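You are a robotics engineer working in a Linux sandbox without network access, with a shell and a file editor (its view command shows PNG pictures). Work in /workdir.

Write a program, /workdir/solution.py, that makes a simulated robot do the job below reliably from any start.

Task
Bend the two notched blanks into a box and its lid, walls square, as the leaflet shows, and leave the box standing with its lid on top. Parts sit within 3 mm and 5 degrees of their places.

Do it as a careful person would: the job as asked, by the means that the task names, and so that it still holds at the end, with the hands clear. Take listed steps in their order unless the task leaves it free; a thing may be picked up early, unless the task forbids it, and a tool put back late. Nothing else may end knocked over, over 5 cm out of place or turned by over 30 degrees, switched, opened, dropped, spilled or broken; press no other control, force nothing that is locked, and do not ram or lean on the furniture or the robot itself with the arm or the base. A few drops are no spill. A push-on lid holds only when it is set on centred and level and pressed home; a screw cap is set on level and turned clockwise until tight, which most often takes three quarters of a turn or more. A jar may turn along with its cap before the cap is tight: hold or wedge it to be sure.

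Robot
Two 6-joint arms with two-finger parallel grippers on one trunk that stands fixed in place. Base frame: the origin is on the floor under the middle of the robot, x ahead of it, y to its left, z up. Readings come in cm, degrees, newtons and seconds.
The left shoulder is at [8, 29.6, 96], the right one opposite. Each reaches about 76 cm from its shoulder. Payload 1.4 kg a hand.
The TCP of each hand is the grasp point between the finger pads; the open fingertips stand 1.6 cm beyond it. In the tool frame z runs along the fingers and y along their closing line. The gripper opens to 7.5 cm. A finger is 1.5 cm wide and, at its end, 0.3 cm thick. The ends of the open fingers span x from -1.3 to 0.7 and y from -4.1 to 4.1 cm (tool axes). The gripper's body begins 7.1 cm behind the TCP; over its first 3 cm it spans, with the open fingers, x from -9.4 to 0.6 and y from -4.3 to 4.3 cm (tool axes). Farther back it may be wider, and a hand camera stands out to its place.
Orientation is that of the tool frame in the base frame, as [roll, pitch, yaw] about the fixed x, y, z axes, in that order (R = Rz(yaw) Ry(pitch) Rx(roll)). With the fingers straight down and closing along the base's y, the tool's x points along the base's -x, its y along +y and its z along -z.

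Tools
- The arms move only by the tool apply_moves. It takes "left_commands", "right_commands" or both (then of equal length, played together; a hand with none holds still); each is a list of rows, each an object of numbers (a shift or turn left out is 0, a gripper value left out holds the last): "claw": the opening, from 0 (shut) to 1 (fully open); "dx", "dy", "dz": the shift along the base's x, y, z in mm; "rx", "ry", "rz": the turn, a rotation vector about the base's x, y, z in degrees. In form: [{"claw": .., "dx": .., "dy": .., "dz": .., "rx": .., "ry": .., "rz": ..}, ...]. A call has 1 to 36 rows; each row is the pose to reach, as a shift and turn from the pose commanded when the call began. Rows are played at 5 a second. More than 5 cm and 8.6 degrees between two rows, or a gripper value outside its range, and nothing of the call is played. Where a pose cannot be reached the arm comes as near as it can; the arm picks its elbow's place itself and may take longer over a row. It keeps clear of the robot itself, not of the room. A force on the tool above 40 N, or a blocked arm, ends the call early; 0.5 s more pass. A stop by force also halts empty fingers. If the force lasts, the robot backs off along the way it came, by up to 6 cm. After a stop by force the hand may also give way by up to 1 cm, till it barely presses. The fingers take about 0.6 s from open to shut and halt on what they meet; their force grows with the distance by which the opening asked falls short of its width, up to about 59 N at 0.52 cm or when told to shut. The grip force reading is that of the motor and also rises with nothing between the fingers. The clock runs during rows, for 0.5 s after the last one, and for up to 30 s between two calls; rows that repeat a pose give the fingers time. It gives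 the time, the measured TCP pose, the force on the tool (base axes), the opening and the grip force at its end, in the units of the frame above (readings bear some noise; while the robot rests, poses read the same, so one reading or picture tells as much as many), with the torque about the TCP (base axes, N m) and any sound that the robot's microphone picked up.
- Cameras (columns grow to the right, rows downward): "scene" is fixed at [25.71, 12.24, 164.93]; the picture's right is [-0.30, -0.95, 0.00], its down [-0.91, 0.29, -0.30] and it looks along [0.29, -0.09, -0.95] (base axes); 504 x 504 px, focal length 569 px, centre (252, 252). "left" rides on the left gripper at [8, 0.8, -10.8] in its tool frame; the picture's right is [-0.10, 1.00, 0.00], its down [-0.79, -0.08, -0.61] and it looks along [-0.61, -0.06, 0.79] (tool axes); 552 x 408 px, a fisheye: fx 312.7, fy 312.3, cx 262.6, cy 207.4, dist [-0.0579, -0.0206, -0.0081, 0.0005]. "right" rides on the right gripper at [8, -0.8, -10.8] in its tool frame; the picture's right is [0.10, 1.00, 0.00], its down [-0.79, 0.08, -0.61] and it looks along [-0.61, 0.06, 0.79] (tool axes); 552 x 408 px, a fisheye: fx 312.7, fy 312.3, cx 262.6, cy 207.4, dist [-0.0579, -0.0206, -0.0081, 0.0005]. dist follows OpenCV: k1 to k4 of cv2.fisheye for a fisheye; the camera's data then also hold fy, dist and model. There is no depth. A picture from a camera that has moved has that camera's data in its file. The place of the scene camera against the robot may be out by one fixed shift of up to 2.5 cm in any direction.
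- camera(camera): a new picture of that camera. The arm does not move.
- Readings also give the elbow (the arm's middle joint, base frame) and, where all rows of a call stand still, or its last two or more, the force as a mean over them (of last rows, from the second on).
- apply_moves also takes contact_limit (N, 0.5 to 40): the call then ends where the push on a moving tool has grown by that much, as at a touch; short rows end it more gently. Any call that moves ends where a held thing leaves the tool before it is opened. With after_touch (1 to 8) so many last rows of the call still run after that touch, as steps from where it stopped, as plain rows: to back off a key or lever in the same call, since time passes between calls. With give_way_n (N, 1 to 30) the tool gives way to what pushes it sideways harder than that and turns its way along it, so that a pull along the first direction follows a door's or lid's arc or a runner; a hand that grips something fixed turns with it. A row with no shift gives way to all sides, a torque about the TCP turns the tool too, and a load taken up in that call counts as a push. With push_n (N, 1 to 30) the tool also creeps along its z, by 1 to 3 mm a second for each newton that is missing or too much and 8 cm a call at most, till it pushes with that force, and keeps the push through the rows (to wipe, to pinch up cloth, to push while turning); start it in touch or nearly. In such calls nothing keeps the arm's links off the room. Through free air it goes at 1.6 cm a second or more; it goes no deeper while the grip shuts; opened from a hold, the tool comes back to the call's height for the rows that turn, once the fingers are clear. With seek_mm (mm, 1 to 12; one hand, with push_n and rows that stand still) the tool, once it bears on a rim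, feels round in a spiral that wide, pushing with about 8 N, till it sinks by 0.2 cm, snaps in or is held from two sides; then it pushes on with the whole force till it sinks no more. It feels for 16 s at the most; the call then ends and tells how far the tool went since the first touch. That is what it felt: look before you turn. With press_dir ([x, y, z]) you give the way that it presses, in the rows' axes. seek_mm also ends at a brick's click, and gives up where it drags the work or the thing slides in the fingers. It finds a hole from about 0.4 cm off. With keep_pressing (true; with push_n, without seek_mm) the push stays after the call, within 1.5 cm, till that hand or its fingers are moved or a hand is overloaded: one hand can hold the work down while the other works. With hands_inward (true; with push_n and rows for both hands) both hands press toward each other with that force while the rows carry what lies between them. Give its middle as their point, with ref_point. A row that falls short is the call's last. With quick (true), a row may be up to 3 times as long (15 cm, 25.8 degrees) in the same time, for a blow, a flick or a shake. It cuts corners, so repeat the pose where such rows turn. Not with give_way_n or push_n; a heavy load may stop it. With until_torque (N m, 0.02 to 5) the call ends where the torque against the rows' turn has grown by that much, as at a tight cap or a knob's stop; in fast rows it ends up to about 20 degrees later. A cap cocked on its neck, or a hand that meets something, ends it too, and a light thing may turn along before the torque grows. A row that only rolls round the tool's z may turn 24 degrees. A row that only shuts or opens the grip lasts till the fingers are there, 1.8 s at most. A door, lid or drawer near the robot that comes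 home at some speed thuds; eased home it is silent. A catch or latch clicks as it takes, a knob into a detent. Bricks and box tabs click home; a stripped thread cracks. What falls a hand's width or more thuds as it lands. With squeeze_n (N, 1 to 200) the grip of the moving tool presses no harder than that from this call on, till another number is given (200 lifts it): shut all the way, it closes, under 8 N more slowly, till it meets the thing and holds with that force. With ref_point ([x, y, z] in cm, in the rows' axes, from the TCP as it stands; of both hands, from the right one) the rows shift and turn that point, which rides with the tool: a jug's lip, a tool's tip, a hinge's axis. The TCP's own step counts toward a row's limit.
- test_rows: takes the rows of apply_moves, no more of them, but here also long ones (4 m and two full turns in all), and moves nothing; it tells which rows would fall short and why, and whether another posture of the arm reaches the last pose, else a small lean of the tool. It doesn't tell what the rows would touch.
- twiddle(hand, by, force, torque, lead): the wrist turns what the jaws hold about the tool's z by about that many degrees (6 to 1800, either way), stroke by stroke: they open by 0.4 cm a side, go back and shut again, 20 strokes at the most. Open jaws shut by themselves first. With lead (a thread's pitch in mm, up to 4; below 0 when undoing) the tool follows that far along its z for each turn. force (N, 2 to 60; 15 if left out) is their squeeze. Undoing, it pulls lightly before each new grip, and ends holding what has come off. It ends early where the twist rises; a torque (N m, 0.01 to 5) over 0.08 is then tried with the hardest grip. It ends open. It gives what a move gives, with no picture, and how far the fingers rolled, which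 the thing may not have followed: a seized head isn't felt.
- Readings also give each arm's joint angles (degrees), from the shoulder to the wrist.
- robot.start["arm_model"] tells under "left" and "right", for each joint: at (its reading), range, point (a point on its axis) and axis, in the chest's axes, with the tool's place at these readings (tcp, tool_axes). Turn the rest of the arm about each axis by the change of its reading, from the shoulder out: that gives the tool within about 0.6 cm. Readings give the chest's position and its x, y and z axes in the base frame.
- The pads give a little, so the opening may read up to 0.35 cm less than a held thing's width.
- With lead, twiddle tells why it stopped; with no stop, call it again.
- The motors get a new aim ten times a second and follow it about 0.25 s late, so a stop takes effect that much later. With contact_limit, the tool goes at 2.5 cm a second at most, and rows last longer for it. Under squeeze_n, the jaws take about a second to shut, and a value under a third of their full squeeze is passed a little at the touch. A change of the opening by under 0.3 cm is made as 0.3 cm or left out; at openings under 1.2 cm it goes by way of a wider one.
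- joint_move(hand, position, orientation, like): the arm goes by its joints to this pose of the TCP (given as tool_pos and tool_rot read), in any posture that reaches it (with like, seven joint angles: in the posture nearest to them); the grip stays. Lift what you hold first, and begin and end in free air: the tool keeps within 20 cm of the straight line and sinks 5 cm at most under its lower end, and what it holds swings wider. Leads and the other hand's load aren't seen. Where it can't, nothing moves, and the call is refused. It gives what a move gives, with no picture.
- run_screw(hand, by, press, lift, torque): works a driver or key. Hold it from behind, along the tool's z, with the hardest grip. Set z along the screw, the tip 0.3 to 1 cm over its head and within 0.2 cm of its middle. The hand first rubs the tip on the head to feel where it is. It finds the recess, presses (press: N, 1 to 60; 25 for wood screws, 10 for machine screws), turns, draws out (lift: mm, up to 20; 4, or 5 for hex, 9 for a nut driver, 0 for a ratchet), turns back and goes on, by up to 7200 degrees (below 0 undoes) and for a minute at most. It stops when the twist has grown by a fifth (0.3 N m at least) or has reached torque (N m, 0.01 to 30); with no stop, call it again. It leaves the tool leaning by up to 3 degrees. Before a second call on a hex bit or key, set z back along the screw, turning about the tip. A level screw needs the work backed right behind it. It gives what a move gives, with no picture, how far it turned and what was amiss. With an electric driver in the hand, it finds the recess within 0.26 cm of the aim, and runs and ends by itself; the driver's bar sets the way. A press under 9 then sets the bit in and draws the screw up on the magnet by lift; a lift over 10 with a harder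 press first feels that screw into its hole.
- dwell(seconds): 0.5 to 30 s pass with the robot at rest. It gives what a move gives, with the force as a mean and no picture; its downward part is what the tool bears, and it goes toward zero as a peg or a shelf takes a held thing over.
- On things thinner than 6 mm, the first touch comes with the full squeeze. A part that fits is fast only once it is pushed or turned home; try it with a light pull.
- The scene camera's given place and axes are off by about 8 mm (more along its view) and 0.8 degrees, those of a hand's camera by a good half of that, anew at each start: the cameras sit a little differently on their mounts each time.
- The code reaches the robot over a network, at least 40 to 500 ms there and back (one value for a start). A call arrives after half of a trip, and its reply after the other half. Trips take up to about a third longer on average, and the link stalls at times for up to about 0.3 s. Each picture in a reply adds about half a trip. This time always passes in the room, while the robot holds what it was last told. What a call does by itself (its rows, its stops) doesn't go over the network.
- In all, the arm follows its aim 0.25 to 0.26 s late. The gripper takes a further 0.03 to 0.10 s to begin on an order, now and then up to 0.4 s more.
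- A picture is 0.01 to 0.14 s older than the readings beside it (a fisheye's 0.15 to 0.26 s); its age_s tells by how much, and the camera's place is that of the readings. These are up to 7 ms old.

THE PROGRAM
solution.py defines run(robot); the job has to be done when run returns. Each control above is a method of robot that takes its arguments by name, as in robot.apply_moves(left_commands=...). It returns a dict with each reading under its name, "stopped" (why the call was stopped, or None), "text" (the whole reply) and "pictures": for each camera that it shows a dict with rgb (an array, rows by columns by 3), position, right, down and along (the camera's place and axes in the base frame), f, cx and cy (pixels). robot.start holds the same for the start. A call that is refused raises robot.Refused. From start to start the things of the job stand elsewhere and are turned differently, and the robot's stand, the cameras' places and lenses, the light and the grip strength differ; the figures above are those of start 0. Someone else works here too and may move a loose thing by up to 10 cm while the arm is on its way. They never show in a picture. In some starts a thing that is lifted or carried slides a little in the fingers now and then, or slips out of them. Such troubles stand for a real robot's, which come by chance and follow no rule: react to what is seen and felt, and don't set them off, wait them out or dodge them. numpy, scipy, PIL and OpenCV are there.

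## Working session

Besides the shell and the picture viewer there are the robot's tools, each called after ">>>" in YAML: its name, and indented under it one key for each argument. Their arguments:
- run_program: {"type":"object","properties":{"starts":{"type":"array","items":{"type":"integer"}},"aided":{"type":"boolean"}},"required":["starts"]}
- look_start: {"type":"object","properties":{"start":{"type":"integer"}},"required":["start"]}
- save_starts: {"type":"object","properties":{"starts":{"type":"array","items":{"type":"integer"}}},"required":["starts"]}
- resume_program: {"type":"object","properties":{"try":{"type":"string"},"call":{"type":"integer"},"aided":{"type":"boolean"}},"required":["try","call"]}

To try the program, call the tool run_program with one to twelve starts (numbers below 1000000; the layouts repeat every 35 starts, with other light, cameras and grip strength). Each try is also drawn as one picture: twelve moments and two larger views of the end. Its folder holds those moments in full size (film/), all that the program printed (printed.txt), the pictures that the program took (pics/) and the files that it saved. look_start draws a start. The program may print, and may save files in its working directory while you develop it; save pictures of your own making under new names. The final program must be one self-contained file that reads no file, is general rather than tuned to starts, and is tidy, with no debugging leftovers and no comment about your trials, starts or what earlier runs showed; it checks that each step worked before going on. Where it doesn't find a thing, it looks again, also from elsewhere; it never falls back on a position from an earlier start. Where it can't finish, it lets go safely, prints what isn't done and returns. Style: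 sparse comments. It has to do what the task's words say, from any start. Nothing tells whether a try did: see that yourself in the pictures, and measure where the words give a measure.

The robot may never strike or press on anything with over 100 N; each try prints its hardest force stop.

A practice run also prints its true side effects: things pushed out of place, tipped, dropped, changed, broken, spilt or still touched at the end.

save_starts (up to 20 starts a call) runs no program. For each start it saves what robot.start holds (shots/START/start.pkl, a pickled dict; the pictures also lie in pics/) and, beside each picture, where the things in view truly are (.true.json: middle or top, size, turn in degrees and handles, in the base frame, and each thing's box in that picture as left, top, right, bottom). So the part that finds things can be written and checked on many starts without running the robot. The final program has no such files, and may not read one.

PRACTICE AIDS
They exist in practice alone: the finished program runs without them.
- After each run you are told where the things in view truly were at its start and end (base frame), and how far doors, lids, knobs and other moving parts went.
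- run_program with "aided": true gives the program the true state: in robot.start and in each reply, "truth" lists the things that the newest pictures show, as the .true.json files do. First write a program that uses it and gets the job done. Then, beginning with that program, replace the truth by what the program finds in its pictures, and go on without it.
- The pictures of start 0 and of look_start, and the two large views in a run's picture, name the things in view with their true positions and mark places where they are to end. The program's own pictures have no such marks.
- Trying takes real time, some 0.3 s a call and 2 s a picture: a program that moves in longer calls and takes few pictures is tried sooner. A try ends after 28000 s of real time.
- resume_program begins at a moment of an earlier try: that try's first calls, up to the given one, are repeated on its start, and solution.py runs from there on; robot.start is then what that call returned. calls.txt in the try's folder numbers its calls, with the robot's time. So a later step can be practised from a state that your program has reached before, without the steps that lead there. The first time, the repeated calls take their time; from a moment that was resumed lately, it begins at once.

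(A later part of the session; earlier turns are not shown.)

```bash
cd /workdir; wc -l src/*.py; cat src/a_geom.py src/b_arm.py
```

```text
   92 src/a_geom.py
  186 src/b_arm.py
  140 src/c_vision.py
  250 src/d_tray.py
  291 src/e_world.py
  315 src/f_plan.py
  614 src/g_job.py
 1888 total
"""Folds two tin blanks over their blocks, turns the box up and puts the lid on it."""
import re
from collections import namedtuple
from contextlib import suppress

import cv2
import numpy as np
from scipy.ndimage import map_coordinates
from scipy.spatial.distance import cdist
from scipy.spatial.transform import Rotation

# Lengths are in cm, angles in degrees, poses are 4 x 4 matrices. Most helpers also take stacks of them.


class Trouble(Exception):
    """A step went wrong."""


def vec(*v):
    return np.array(v, float)


def norm(v):
    return np.linalg.norm(v, axis=-1)


def unit(v):
    return v / (norm(v)[..., None] + 1e-12)


def rot(v):
    v = np.radians(np.asarray(v, float))
    K, t = np.cross(np.eye(3), unit(v)[..., None, :]), norm(v)[..., None, None]
    return np.eye(3) + np.sin(t) * K + (1 - np.cos(t)) * K @ K


def frame(p=(0, 0, 0), R=np.eye(3)):
    p = np.asarray(p, float)
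    T = np.zeros(np.broadcast_shapes(p.shape[:-1], R.shape[:-2]) + (4, 4))
    T[..., :3, :3], T[..., :3, 3], T[..., 3, 3] = R, p, 1
    return T


def shift(x=0.0, y=0.0, z=0.0):
    return frame(np.stack(np.broadcast_arrays(x, y, z), -1))


def turn(x=0.0, y=0.0, z=0.0):
    return frame(R=rot(np.stack(np.broadcast_arrays(x, y, z), -1)))


inv = np.linalg.inv


def apply(T, P):
    P = np.asarray(P, float)
    if P.ndim == 1:
        return T[..., :3, :3] @ P + T[..., :3, 3]
    return P @ np.swapaxes(T[..., :3, :3], -1, -2) + T[..., None, :3, 3]


def nudge(T, x):
    """T turned by x[:3] about its own origin and shifted by x[3:6], in the outer axes."""
    return frame(T[..., :3, 3] + x[..., 3:6], rot(x[..., :3]) @ T[..., :3, :3])


def between(A, B):
    return np.r_[Rotation.from_matrix(B[:3, :3] @ A[:3, :3].T).as_rotvec(degrees=True), B[:3, 3] - A[:3, 3]]


def line(A, B, step=1.0):
    d = between(A, B)
    n = int(max(norm(d[3:]), norm(d[:3]) / 4) / step) + 1
    return nudge(A, d * np.arange(1, n + 1)[:, None] / n)


def heading(T):
    return np.degrees(np.arctan2(T[1, 0], T[0, 0]))


def slant(T):
    return np.degrees(np.arccos(min(abs(T[2, 2]), 1)))


def lack(value, wanted):
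    """0 where the value is as large as wanted, 1 where it is 0, and steeply more below."""
    return np.maximum(1 - value / wanted, 0) ** 2 + 30 * np.maximum(-value / wanted, 0)


UP = vec(0, 0, 1)
DOWN = turn(y=180)
BOTH_WAYS = turn(z=vec(0, 180))


# ---------------------------------------------------------------- arms

STIFFNESS = vec(320, 320, 300, 13, 14, 10.4)  # of the motors, N m / rad
FLEX = 0.16  # what the links yield unread, as a share of what the motors yield
TIP_MIDDLE = vec(0.1, 0, 1.55)
ROW_KEYS = ("rx", "ry", "rz", "dx", "dy", "dz")


class Arm:
    """One arm. `aim` is the commanded pose; `offsets` and `local` take readings to true poses."""

    def __init__(self, rig, side):
        self.rig, self.side = rig, side
        self.sign = 1 if side == "left" else -1
        model = rig.robot.start["arm_model"][side]
        used = norm(np.array(model["axis"])) > 0.5
        chest = frame(rig.state["chest position"], np.array(rig.state["chest axes"], float).T)
        self.zero = np.array(model["at"], float)[used]
        self.limits = np.array(model["range"], float)[used]
        self.points = apply(chest, np.array(model["point"])[used])
        self.axes = unit(np.array(model["axis"], float)[used] @ chest[:3, :3].T)
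        self.read()
        self.first = self.aim = self.seen_at = self.reading
        straight = np.r_[self.zero[:4], 90, self.zero[5]]  # `solve` starts from a wrist in the arm's plane
        (self.first, self.points, self.axes), self.zero = self.chain(straight), straight
        self.offsets, self.local = np.zeros(6), np.zeros(6)
        self.mount = self.given_mount = None
        self.adrift = False

    def read(self):
        s = self.rig.state
        R = Rotation.from_euler("xyz", s[self.side + "_tool_rot"], degrees=True).as_matrix()
        self.reading = frame(s[self.side + "_tool_pos"], R)

    @property
    def gap(self):
        return float(self.rig.state[self.side + "_finger_gap"])

    @property
    def force(self):
        s = self.rig.state
        return np.array(s.get(self.side + "_mean force", s[self.side + "_force"]), float)

    @property
    def lead(self):
        return self.solve(self.aim)[0] - self.solve(self.reading)[0]

    @property
    def joints(self):
        return self.solve(self.reading)[0] + self.offsets - FLEX * self.lead

    @property
    def pose(self):
        return nudge(self.chain(self.joints)[0], self.local)

    def chain(self, q):
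        """The tool's pose and each joint's point and axis at these angles."""
        T, points, axes = frame(np.zeros(q.shape[:-1] + (3,))), [], []
        for i, (p, a) in enumerate(zip(self.points, self.axes)):
            points.append(apply(T, p))
            axes.append(T[..., :3, :3] @ a)
            R = rot(a * (q[..., i, None] - self.zero[i]))
            T = T @ frame(p - R @ p, R)
        return T @ self.first, np.stack(points, -2), np.stack(axes, -2)

    def solve(self, T):
        """Joint angles for a pose, and their least distance from a limit (negative: out of reach)."""
        P, A = self.points, self.axes
        ahead, M = np.cross(A[1], UP), T @ inv(self.first)
        wrist = P[5] + A[5] * ((P[4] - P[5]) @ A[5])
        w = apply(M, wrist) - P[0]
        swing = np.angle((w @ ahead + 1j * (w @ A[1])) / ((wrist - P[0]) @ ahead + 1j * ((wrist - P[0]) @ A[1])))
        back = rot(UP * -np.degrees(swing)[..., None])
        R, w = back @ M[..., :3, :3], (back @ w[..., None])[..., 0]

        def flat(v):
            return v @ ahead + 1j * (v @ UP)

        pitch = -np.angle(flat(R @ A[5]) / flat(A[5]))
        yaw = (np.arcsin(np.clip(R @ A[5] @ A[1], -1, 1)) - np.arcsin(A[5] @ A[1])) * np.sign(np.cross(A[4], A[5]) @ A[1])
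        rest = rot(A[4] * -np.degrees(yaw)[..., None]) @ rot(A[1] * -np.degrees(pitch)[..., None]) @ R @ A[4]
        roll = np.arctan2(rest @ np.cross(A[5], A[4]), rest @ A[4])
        upper, fore = flat(P[2] - P[1]), flat(P[3] - P[2])
        span = flat(w) - flat(wrist - P[3]) * np.exp(-1j * pitch) - flat(P[1] - P[0])
        cosine = (abs(span) ** 2 - abs(upper) ** 2 - abs(fore) ** 2) / (2 * abs(upper) * abs(fore))
        bend = np.arccos(np.clip(cosine, -1, 1))
        elbow = bend + np.angle(fore / upper)
        lift = -np.angle(span / (upper + fore * np.exp(-1j * elbow)))
        q = self.zero + np.degrees(np.stack([swing * A[0, 2], lift, elbow, pitch - lift - elbow, yaw, roll], -1))
        q = (q + 180) % 360 - 180
        room = np.minimum(q - self.limits[:, 0], self.limits[:, 1] - q).min(-1)
        return q, np.minimum(room, np.where(cosine < 1, np.degrees(bend) - 20, -20 * cosine))

    def levers(self, q, at=TIP_MIDDLE):
        """Each joint's torque per newton at this point of the tool."""
        T, points, axes = self.chain(q)
        return np.cross(axes, apply(T, at)[..., None, :] - points) / 100

    def yielding(self, q, force, at=TIP_MIDDLE):
        """How far each joint's aim has to lead for the tool to push with this force."""
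        return np.degrees((self.levers(q, at) * force[..., None, :]).sum(-1) / STIFFNESS) * (1 + FLEX)

    def stiffness(self, q):
        """The fingertips' stiffness matrix in N / cm."""
        levers = self.levers(q)
        return inv(100 * (1 + FLEX) * (np.swapaxes(levers, -1, -2) / STIFFNESS) @ levers + 1e-6 * np.eye(3))

    def aims(self, T, force=0 * UP, at=TIP_MIDDLE):
        """The poses to command for these true poses."""
        q = self.solve(nudge(T, -self.local))[0]
        return self.chain(q - self.offsets + self.yielding(q, force, at))[0]

    def reachable(self, T):
        q, room = self.solve(T)
        return T if room > 2 else self.chain(np.clip(q, self.limits[:, 0] + 2, self.limits[:, 1] - 2))[0]

    def slide(self, T, step=1.0):
        """A straight move through free air."""
        return self.rig.move({self: self.aims(line(self.pose, T, step))})

    def anchor(self):
        """After a stop the commanded pose is only roughly known; a joint move sets it anew."""
        angles = Rotation.from_matrix(self.aim[:3, :3]).as_euler("xyz", degrees=True)
        try:
            self.rig.note_reply(self.rig.robot.joint_move(hand=self.side, position=self.aim[:3, 3].tolist(), orientation=angles.tolist(),
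                                                          like=list(self.rig.state[self.side + "_joint angles"])))
            self.adrift = False
        except self.rig.robot.Refused:
            self.aim = self.reading

    def settle(self, T, within=0.07, tries=3):
        """Moves on until the tool is there, as friction leaves it short of its aim."""
        for _ in range(tries):
            e = between(self.pose, T)
            if np.abs(e[3:]).max() < within and np.abs(e[:3]).max() < 8 * within:
                break
            self.rig.move({self: [nudge(self.aim, 0.8 * e)]})

    def jaws(self, gap, force=200):
        return self.rig.move({self: [self.aim]}, rows=4, gap=gap, squeeze_n=force)


class Rig:
    def __init__(self, robot):
        self.robot = robot
        self.state = dict(robot.start)
        self.left, self.right = self.arms = Arm(self, "left"), Arm(self, "right")

    def other(self, arm):
        return self.right if arm is self.left else self.left

    def note_reply(self, reply):
        self.state = {**{key: value for key, value in self.state.items() if "mean" not in key}, **reply}
        for arm in self.arms:
            arm.read()

    def move(self, paths, step=4.5, rows=1, gap=None, **options):
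        """Plays the paths (arm: aims) together; tells whether they ran to their ends."""
        plans = {}
        for arm, path in paths.items():
            plan = plans[arm] = [arm.aim]
            for T in path:
                d = between(plan[-1], arm.reachable(T))
                n = max(int(max(norm(d[:3]) / 8, norm(d[3:]) / step)) + 1, rows)
                plan += list(nudge(plan[-1], d * np.arange(1, n + 1)[:, None] / n))
        count = max(map(len, plans.values())) + 1
        for first in range(0, count, 36):
            played = {arm: [plan[min(i, len(plan) - 1)] for i in range(first, min(first + 36, count) + 1)] for arm, plan in plans.items()}
            claw = {} if gap is None else {"claw": gap / 7.5}
            commands = {arm.side + "_commands": [dict(zip(ROW_KEYS, (between(arm.aim, T) * (1, 1, 1, 10, 10, 10)).tolist()), **claw)
                                                 for T in poses[1:]] for arm, poses in played.items()}
            reply = self.robot.apply_moves(**commands, **options)
            self.note_reply(reply)
            short = {key.split()[0]: re.search(r"row (\d+)", str(text)) for key, text in reply.items() if "hand out of reach" in key}
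            row = min([int(match[1]) for match in short.values() if match], default=min(count - first, 36))
            for arm, poses in played.items():
                arm.aim, arm.adrift = poses[row], arm.adrift or bool(reply["stopped"] or short)
                if reply["stopped"]:
                    arm.aim = arm.reading
                elif arm.side in short:
                    arm.aim = min(line(poses[row], poses[row - 1], 0.1), key=lambda T: norm(between(T, arm.reading)))
            if reply["stopped"] or short:
                return False
        return True
```

```bash
cd /workdir; cat src/c_vision.py src/d_tray.py
```

```text
# ---------------------------------------------------------------- pictures

class View:
    """A picture with its lens; `pose` takes camera axes to the frame of the readings."""

    def __init__(self, picture):
        self.data = picture
        u, _, vt = np.linalg.svd(np.stack([picture[k] for k in ("right", "down", "along")], 1))
        self.pose = frame(picture["position"], u @ vt)
        rgb = picture["rgb"].astype("f4")
        self.grey = cv2.GaussianBlur(rgb.mean(2), (0, 0), 0.5)
        self.warmth = cv2.GaussianBlur(np.log((rgb[..., 0] + 8) / (rgb[..., 2] + 8)), (0, 0), 0.9)
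        self.clear_to = np.full(self.grey.shape, 255, "u1")  # how far each pixel sees, in half centimetres
        if picture.get("model") == "fisheye":
            v, u = np.indices(self.grey.shape)
            self.clear_to[np.hypot(u - picture["cx"], v - picture["cy"]) > 0.88 * picture["f"]] = 0

    def pixels(self, Q):
        d = self.data
        x, y, z = Q[..., 0], Q[..., 1], Q[..., 2]
        if d.get("model") == "fisheye":
            r = np.hypot(x, y) + 1e-12
            t = np.minimum(np.arctan2(r, z), 1.35)
            k, t2 = d["dist"], t * t
            s = t * (1 + t2 * (k[0] + t2 * (k[1] + t2 * (k[2] + t2 * k[3])))) / r
        else:
            s = 1 / np.maximum(z, 1e-3)
        return np.stack([d["cx"] + d["f"] * s * x, d["cy"] + d.get("fy", d["f"]) * s * y], -1)

    def project(self, P):
        return self.pixels(apply(inv(self.pose), P))

    def normals(self, Q, along):
        u = self.pixels(Q)
        d = unit(self.pixels(Q + 0.01 * along) - u)
        return u, np.c_[-d[:, 1], d[:, 0]]

    def hide(self, pieces, grow):
        """Marks what lies behind these convex pieces, given in camera axes, as not to be used."""
        for Q in pieces:
            Q = Q[Q[:, 2] > 0.5]
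            if len(Q) > 2:
                hull, mask = cv2.convexHull(np.round(self.pixels(Q)).astype("i4")), np.full_like(self.clear_to, 255)
                cv2.fillPoly(mask, [hull], int(2 * norm(Q).min()))
                cv2.polylines(mask, [hull], True, int(2 * norm(Q).min()), 2 * grow + 1)
                self.clear_to = np.minimum(self.clear_to, mask)

    def shows(self, u, distance=120):
        return sample(self.clear_to, u, 0, 0) > 2 * distance + 1


def sample(image, u, order=1, outside=None):
    mode = dict(mode="nearest") if outside is None else dict(cval=outside)
    return map_coordinates(image, [u[..., 1], u[..., 0]], order=order, **mode)


def peaks(strength, steps):
    """Place and height of each row's highest value, to a fraction of a step."""
    i, k = np.arange(len(strength)), np.clip(strength.argmax(1), 1, len(steps) - 2)
    a, b, c = strength[i, k - 1], strength[i, k], strength[i, k + 1]
    part = np.clip(0.5 * (a - c) / (np.minimum(a - 2 * b + c, 0) - 1e-9), -1, 1)
    return steps[k] + part * (steps[1] - steps[0]), b


def slopes(f, n, h=1e-3):
    r = f(np.zeros(n))
    return r, np.stack([(f(h * e) - r) / h for e in np.eye(n)], 1)


# ---------------------------------------------------------------- the gripper's shape

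FRONT, TIP = 0.62, 1.5


def finger_outer(z):
    return 0.287 + 0.175 * (TIP - z) + 0.238 * np.maximum(0, -1.18 - z)


def finger_back(z):
    return -0.618 - 0.98 * (1.3 - z) + 0.0373 * z * z


def finger_corners(z):
    """Where a finger touches things: x and thickness at its front and at its back."""
    return (0.69, min(finger_outer(z), 2) - 0.14), (min(0.67 * z - 2.2, finger_back(z)), 0.55 - 0.16 * z)


def finger_outline(gap):
    """Points and directions along the fingers' outline, as the hand's own camera sees it."""
    points, along = [], []
    for s in (-1, 1):
        curves = ((lambda z: np.c_[FRONT + 0 * z, s * (gap / 2 + finger_outer(z)), z], np.arange(1.3, -5.1, -0.2), s),
                  (lambda z: np.c_[finger_back(z), s * (gap / 2 + 0.034 - 0.054 * z), z], np.arange(0.9, -3, -0.2), -s))
        for curve, z, way in curves:
            points.append(curve(z))
            along.append(way * unit(curve(z + 0.01) - curve(z)))
        points.append([(FRONT, s * (gap / 2 + y), TIP) for y in (0.07, 0.09, 0.11)])
        along.append([(0, -1, 0)] * 3)
    return np.vstack(points), np.vstack(along)


def cuboid(x, y, z):
    return np.array([(a, b, c) for a in np.linspace(*x, 4) for b in np.linspace(*y, 4) for c in np.linspace(*z, 4)])


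def gripper_pieces(gap):
    """Convex pieces of fingers and body in the tool frame."""
    pieces = []
    for s in (-1, 1):
        for span in ((1.6, -1.18), (-1.18, -5.3), (-5.3, -7.1)):
            pieces.append(np.array([(x, s * (gap / 2 + y), z) for z in np.linspace(*span, 4)
                                    for x, y in ((FRONT, 0), (FRONT, min(finger_outer(z), 2.5)), (finger_back(z) - 0.1, 0))]))
    return pieces + [cuboid((-9.4, 0.9), (-5, 5), (-10, -6.6))]


def find_mount(view, given, gap):
    """The camera's true pose in the tool frame, from where it sees the fingers; None if unclear."""
    P, along = finger_outline(gap)
    Q = apply(inv(given), P)
    _, n = view.normals(Q, along @ given[:3, :3])
    grid = np.arange(-1.8, 1.81, 0.12)
    moves = np.stack(np.meshgrid(grid, grid, np.arange(-2, 2.01, 0.4)), -1).reshape(-1, 3)
    u, log = view.pixels(Q[None, ::2] - moves[:, None]), np.log(view.grey + 5)
    score = np.minimum(sample(log, u + 3 * n[::2], 0) - sample(log, u - 3 * n[::2], 0), 0.8).mean(1)
    x = np.r_[0, 0, 0, given[:3, :3] @ moves[score.argmax()]]
    prior = 1 / vec(0.3, 0.3, 0.3, 0.6, 0.6, 0.6) ** 2
    for reach in (7, 5, 3, 3, 2, 2, 2):
        T = nudge(given, x)
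        u, n = view.normals(apply(inv(T), P), along @ T[:3, :3])
        steps = np.arange(-reach - 1, reach + 1.01, 0.5)
        grey = sample(view.grey, u[:, None] + n[:, None] * steps[:, None])
        off, rise = peaks(grey[:, 2:] - grey[:, :-2], steps[1:-1])
        r, J = slopes(lambda d: ((view.pixels(apply(inv(nudge(given, x + d)), P)) - u) * n).sum(1) - off, 6)
        w = 2.0 * (rise > 8) / (1 + (r / (0.25 * reach)) ** 2)
        x = x - np.linalg.solve(J.T @ (J * w[:, None]) + np.diag(prior), J.T @ (w * r) + prior * x)
    good = (np.abs(r) < 0.6) & (rise > 8)
    tips = ((np.abs(r) < 1) & (rise > 6))[P[:, 2] == TIP].reshape(2, 3).sum(1)
    return nudge(given, x) if good.mean() > 0.55 and tips.min() >= 2 else None


# ---------------------------------------------------------------- the blanks

SHEET = 0.07
FAR, LEFT, NEAR, RIGHT = range(4)
LONG, ENDS = [LEFT, RIGHT], [NEAR, FAR]
OUTWARD = np.array([(1, 0, 0), (0, 1, 0), (-1, 0, 0), (0, -1, 0)], float)
HINGE = np.cross(UP, OUTWARD)


class Tray:
    """A blank: its floor is the x-y plane of `pose`, and its four flaps fold toward -z."""

    def __init__(self, name, length, width, wall, block_height):
        self.name, self.wall, self.block_height = name, wall, block_height
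        self.reach = vec(length, width, length, width) / 2
        self.span = vec(width, length, width, length) / 2
        self.angles = np.zeros(4)
        self.seat = self.holder = self.vacated = self.home = None
        self.side_known, self.formed = True, False
        self.torque = 6.8 * self.span  # N cm that bend each flap, about
        self.bearable = np.minimum(2.4 * self.span * wall, 33)  # newtons; pressed harder, a fingertip digs in
        self.grip_depth = 0.4 + 0.6 * wall
        rows = []
        for i, span in enumerate(self.span):
            for u in np.arange(0.25 - span, span - 0.2, 0.25):
                rows += [(i, u, wall, 0), (i, u, 0, 2)]
            rows += [(i, s * span, r, s) for r in np.arange(0.3, wall - 0.15, 0.2) for s in (-1, 1)]
        rows = np.array(sorted(rows, key=lambda row: (row[0], row[3])))
        self.flap, self.u, self.r = rows[:, 0].astype(int), rows[:, 1], rows[:, 2]
        self.kind = rows[:, 3].astype(int)
        self.edge = 4 * self.flap + self.kind + 1

    @property
    def pose(self):
        return self.seat if self.holder is None else self.holder.pose @ self.seat

    @pose.setter
    def pose(self, T):
        self.seat = T if self.holder is None else inv(self.holder.pose) @ T

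    @property
    def folded(self):
        return self.angles.min() > 80

    @property
    def crosswise(self):
        return abs(abs(heading(self.pose)) - 90) < 33

    @property
    def rim_up(self):
        """In a hand: whether its rim would be up with the fingers pointing down."""
        return self.seat[2, 2] < 0 if self.holder is None else self.seat[2, 2] > 0

    @property
    def on_side(self):
        return slant(self.pose) > 60

    @property
    def block(self):
        """The pose of the top of its forming block."""
        return self.pose if self.vacated is None else self.vacated

    def face(self, rim):
        """The frame of its floor or of its rim, with z pointing away from the tray."""
        return shift(z=-self.wall) @ turn(x=180) if rim else np.eye(4)

    def axes(self, angles):
        """Each flap's direction from its hinge, and its outer normal."""
        c, s = np.cos(np.radians(angles))[:, None], np.sin(np.radians(angles))[:, None]
        return c * OUTWARD - s * UP, s * OUTWARD + c * UP

    def points(self, angles):
        i = self.flap
        return self.reach[i, None] * OUTWARD[i] + self.u[:, None] * HINGE[i] + self.r[:, None] * self.axes(angles)[0][i]

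    def plates(self, angles):
        """Middle and half sides of the floor and the flaps."""
        way = self.axes(angles)[0] * self.wall / 2
        return [(0 * UP, self.reach[0] * OUTWARD[0], self.reach[1] * OUTWARD[1])] + [
            (self.reach[i] * OUTWARD[i] + way[i], way[i], self.span[i] * HINGE[i]) for i in range(4)]

    def hull(self):
        """Points all over the folded tray, in its own frame."""
        return cuboid((-self.reach[0], self.reach[0]), (-self.reach[1], self.reach[1]), (-self.wall, 0))

    def block_plates(self):
        x, y, z = (self.reach[0] - 0.1) * OUTWARD[0], (self.reach[1] - 0.1) * OUTWARD[1], UP * (self.block_height / 2 - 0.05)
        middle = -UP * (self.block_height / 2 + 0.05)
        return [(middle + s * n, a, b) for n, a, b in ((x, y, z), (y, x, z), (z, x, y)) for s in (-1, 1)]


def placed(T, plates):
    return [(apply(T, c), T[:3, :3] @ a, T[:3, :3] @ b) for c, a, b in plates]


def blocked(Q, plates, slack):
    """Which of these points, in camera axes, lie behind one of the plates."""
    hit, distance = np.zeros(len(Q), bool), np.linalg.norm(Q, axis=1)
    for c, a, b in plates:
        n = unit(np.cross(a, b))
        t = (c @ n) / (Q @ n + 1e-9)
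        X = t[:, None] * Q - c
        hit |= ((t > 0) & ((1 - t) * distance > 0.35) & (np.abs(X @ unit(a)) < np.linalg.norm(a) + slack)
                & (np.abs(X @ unit(b)) < np.linalg.norm(b) + slack))
    return hit


def visible_edges(view, tray, T, angles, others):
    """The tray's edge samples that the view shows: index, thickness offset, pixel, outward normal."""
    X = inv(view.pose) @ T
    i, kind = tray.flap, tray.kind
    way, face = (v[i] for v in tray.axes(angles))
    fold, side = (kind == 2)[:, None], (np.abs(kind) == 1)[:, None]
    Q = apply(X, tray.points(angles))
    sight = unit(-Q) @ X[:3, :3]
    along = np.where(side, way, HINGE[i])
    outward = np.where(fold, unit(face + UP), np.where(side, kind[:, None] * HINGE[i], way))
    across = np.cross(along, sight)
    across *= np.sign((across * outward).sum(1))[:, None]
    extra = SHEET / 2 * np.where(fold, face + UP, face * np.sign((face * across).sum(1))[:, None])
    Q = Q + extra @ X[:3, :3].T
    u, n = view.normals(Q, along @ X[:3, :3].T)
    n *= np.sign(((view.pixels(Q + 0.01 * across @ X[:3, :3].T) - u) * n).sum(1))[:, None]
    seen = view.shows(u, norm(Q)) & (np.abs((along * sight).sum(1)) < 0.93)
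    seen &= ~side[:, 0] | (not tray.folded) | (angles[i] < 80) | (np.maximum((sight * face).sum(1), (sight * outward).sum(1)) > 0.05)
    seen &= (kind != 2) | ((angles[i] > 25) & (np.maximum(sight[:, 2], (sight * face).sum(1)) > 0.05))
    seen &= ~blocked(Q, placed(X, tray.plates(angles)), -0.02) & ~blocked(Q, placed(inv(view.pose), others), 0.1)
    return np.flatnonzero(seen), extra[seen], u[seen], n[seen]


def edge_strength(view, u, n, steps):
    """How strongly brightness and colour change at each step along the normals."""
    line = u[:, None] + n[:, None] * np.r_[steps[0] - 0.5, steps, steps[-1] + 0.5][:, None]
    grey, warmth = sample(view.grey, line), sample(view.warmth, line)
    light = np.abs(grey[:, 2:] - grey[:, :-2]) / (grey.mean(1, keepdims=True) + 25)
    return light + np.maximum(warmth[:, 2:] - warmth[:, :-2], 0)


def misses(view, tray, T, angles, edges):
    """How the samples move along their normals as the tray's pose and angles change."""
    index, extra, u, n = edges

    def across(d):
        Q = apply(inv(view.pose) @ nudge(T, d), tray.points(angles + d[6:])[index] + extra)
        return (view.pixels(Q) * n).sum(1)

    return slopes(across, 10)[1]


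def rough_fits(view, tray, spread, others):
    """Changes of pose and angles, drawn from their spread, that lay many samples on edges."""
    edges = visible_edges(view, tray, tray.pose, tray.angles, others)
    if len(edges[0]) < 25:
        return []
    J, root = misses(view, tray, tray.pose, tray.angles, edges), np.linalg.cholesky(spread)
    steps, rng, fits = np.arange(-60, 60.1, 0.5), np.random.default_rng(0), []
    strength = np.minimum(edge_strength(view, edges[2], edges[3], steps), 0.15).astype("f4")
    wide = np.sqrt(((J @ root) ** 2).sum(1).mean())
    for blur in (0.6, 0.25):
        z = 1.3 * rng.standard_normal((600, 10))
        for shrink in (1, 0.6, 0.35, 0.2, 0.1):
            width = 2 * max(1, blur * shrink * wide)
            soft = cv2.GaussianBlur(cv2.dilate(strength, np.ones((1, 2 * int(width / 2) + 1))), (0, 1), width / 2)
            at = np.clip(np.round(z @ (J @ root).T * 2).astype(int) + 120, 0, 240)
            best = z[np.argsort((z * z).sum(1) * 0.0005 - soft[np.arange(len(J)), at].mean(1))[:15]]
            z = np.vstack([best, np.repeat(best, 39, 0) + 0.5 * shrink * rng.standard_normal((585, 10))])
        fits.append(root @ z[0])
    return fits


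def swung_flaps(view, tray, x, doubt, others):
    """The change x with each doubtful flap swung to where its edges show best."""
    x, steps = x.copy(), np.arange(-1.5, 1.6, 0.5)
    for flap in np.flatnonzero(doubt > 4):
        scores = {}
        for angle in range(0, 94, 3):
            x[6 + flap] = change = angle - tray.angles[flap]
            if abs(change) < 4 * doubt[flap]:
                index, _, u, n = visible_edges(view, tray, nudge(tray.pose, x), tray.angles + x[6:], others)
                own = (tray.flap[index] == flap) & (tray.kind[index] != 2)
                strength = edge_strength(view, u[own], n[own], steps).max(1)
                scores[change] = (np.minimum(strength / 0.05, 2) - 1).sum() - 0.5 * (change / doubt[flap]) ** 2
        x[6 + flap] = max(scores, key=scores.get, default=0)
    return x


class Fit(namedtuple("Fit", "merit change information share count")):
    """A change of pose and angles, the picture's information about it, and the share and number
    of the visible samples that found an edge."""

    def __gt__(self, other):
        return self.merit > other.merit


def fit_tray(view, tray, spread, others, x, reaches=(7, 5, 4, 3, 2, 2, 1.5)):
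    """Lays the tray's edges on the picture's, beginning with the change x."""
    prior = inv(spread)
    for reach in reaches:
        pose, angles = nudge(tray.pose, x), tray.angles + x[6:]
        edges = index, _, u, n = visible_edges(view, tray, pose, angles, others)
        if len(index) < 25:
            return Fit(0.0, x, np.zeros((10, 10)), 0.0, 0)
        steps = np.arange(-reach - 0.5, reach + 0.51, 0.5)
        close = (tray.edge[index, None] == tray.edge[index]) & (np.abs(index[:, None] - index) <= 2)
        strength = close @ edge_strength(view, u, n, steps) / close.sum(1, keepdims=True)
        inner = (tray.kind[index, None] == 2) & (steps < -0.7) & (reach < 3)  # a fold shows as two edges; the outer one counts
        off, height = peaks(np.sqrt(strength) * np.exp(-0.25 * (steps / (reach + 1)) ** 2 - 0.5 * inner), steps)
        clear = (height > 0.17) & (np.abs(off) < reach + 0.2)
        trust = clear * np.minimum(height / 0.3, 1) ** 2
        # Samples on one edge share their errors, so a long edge counts for less than its length.
        trust = trust / (0.15 + 0.08 * np.bincount(tray.edge[index], trust, 16)[tray.edge[index]])
        J, d = misses(view, tray, pose, angles, edges), np.zeros(10)
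        for scale in (0.6, 0.35, 0.25, 0.25):
            w = trust / (1 + ((J @ d - off) / max(scale * reach, 0.5)) ** 2)
            information = J.T @ (J * w[:, None])
            d = np.linalg.solve(information + prior, J.T @ (w * off) - prior @ x)
        x = x + d
    found = clear & (np.abs(J @ d - off) < 0.9)
    return Fit(found.sum() * found.mean() ** 2 - 0.5 * x @ prior @ x, x, information, found.mean(), int(found.sum()))


def search(view, tray, height):
    """Likely places of the tray's top outline at this height, anywhere on the near part of the bench."""
    cell = 0.3
    X, Y = np.meshgrid(np.arange(12, 78, cell), np.arange(-52, 52, cell), indexing="ij")
    u = view.project(np.stack([X, Y, X * 0 + height], -1))
    usable = cv2.erode(view.shows(u).astype("u1"), np.ones((5, 5), "u1"))
    light, warmth = (np.gradient(cv2.GaussianBlur(sample(m, u), (0, 0), 1.0)) for m in (np.log(view.grey + 20), view.warmth))
    outline = (tray.kind == 2) == (tray.angles[tray.flap] > 30)
    P = tray.points(tray.angles)[outline]
    normal = np.where((np.abs(tray.kind) == 1)[:, None], tray.kind[:, None] * HINGE[tray.flap], OUTWARD[tray.flap])[outline]
    best = []
    for yaw in range(-90, 90, 4):
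        R, score = rot((0, 0, yaw)), 0
        for out in OUTWARD:
            a, b, _ = R @ out
            edge = (np.minimum(np.abs(a * light[0] + b * light[1]) / 0.06, 1)
                    + np.clip((a * warmth[0] + b * warmth[1]) / 0.025, -1, 1)) / 2
            kernel = np.zeros((81, 81), "f4")
            np.add.at(kernel, tuple(np.round(P[normal @ out > 0.5] @ R.T / cell).astype(int).T[:2] + 40), 1 / len(P))
            score = score + cv2.filter2D(np.where(usable, edge, 0.2).astype("f4"), -1, kernel, borderType=cv2.BORDER_CONSTANT)
        k = np.unravel_index(score.argmax(), score.shape)
        best.append((float(score[k]), shift(X[k], Y[k], height) @ turn(z=yaw)))
    poses = []
    for score, T in sorted(best, key=lambda b: -b[0]):
        if score > 0.3 and all(np.linalg.norm(between(T, other)[3:]) > 2 for other in poses):
            poses.append(T)
    return poses[:3]
```

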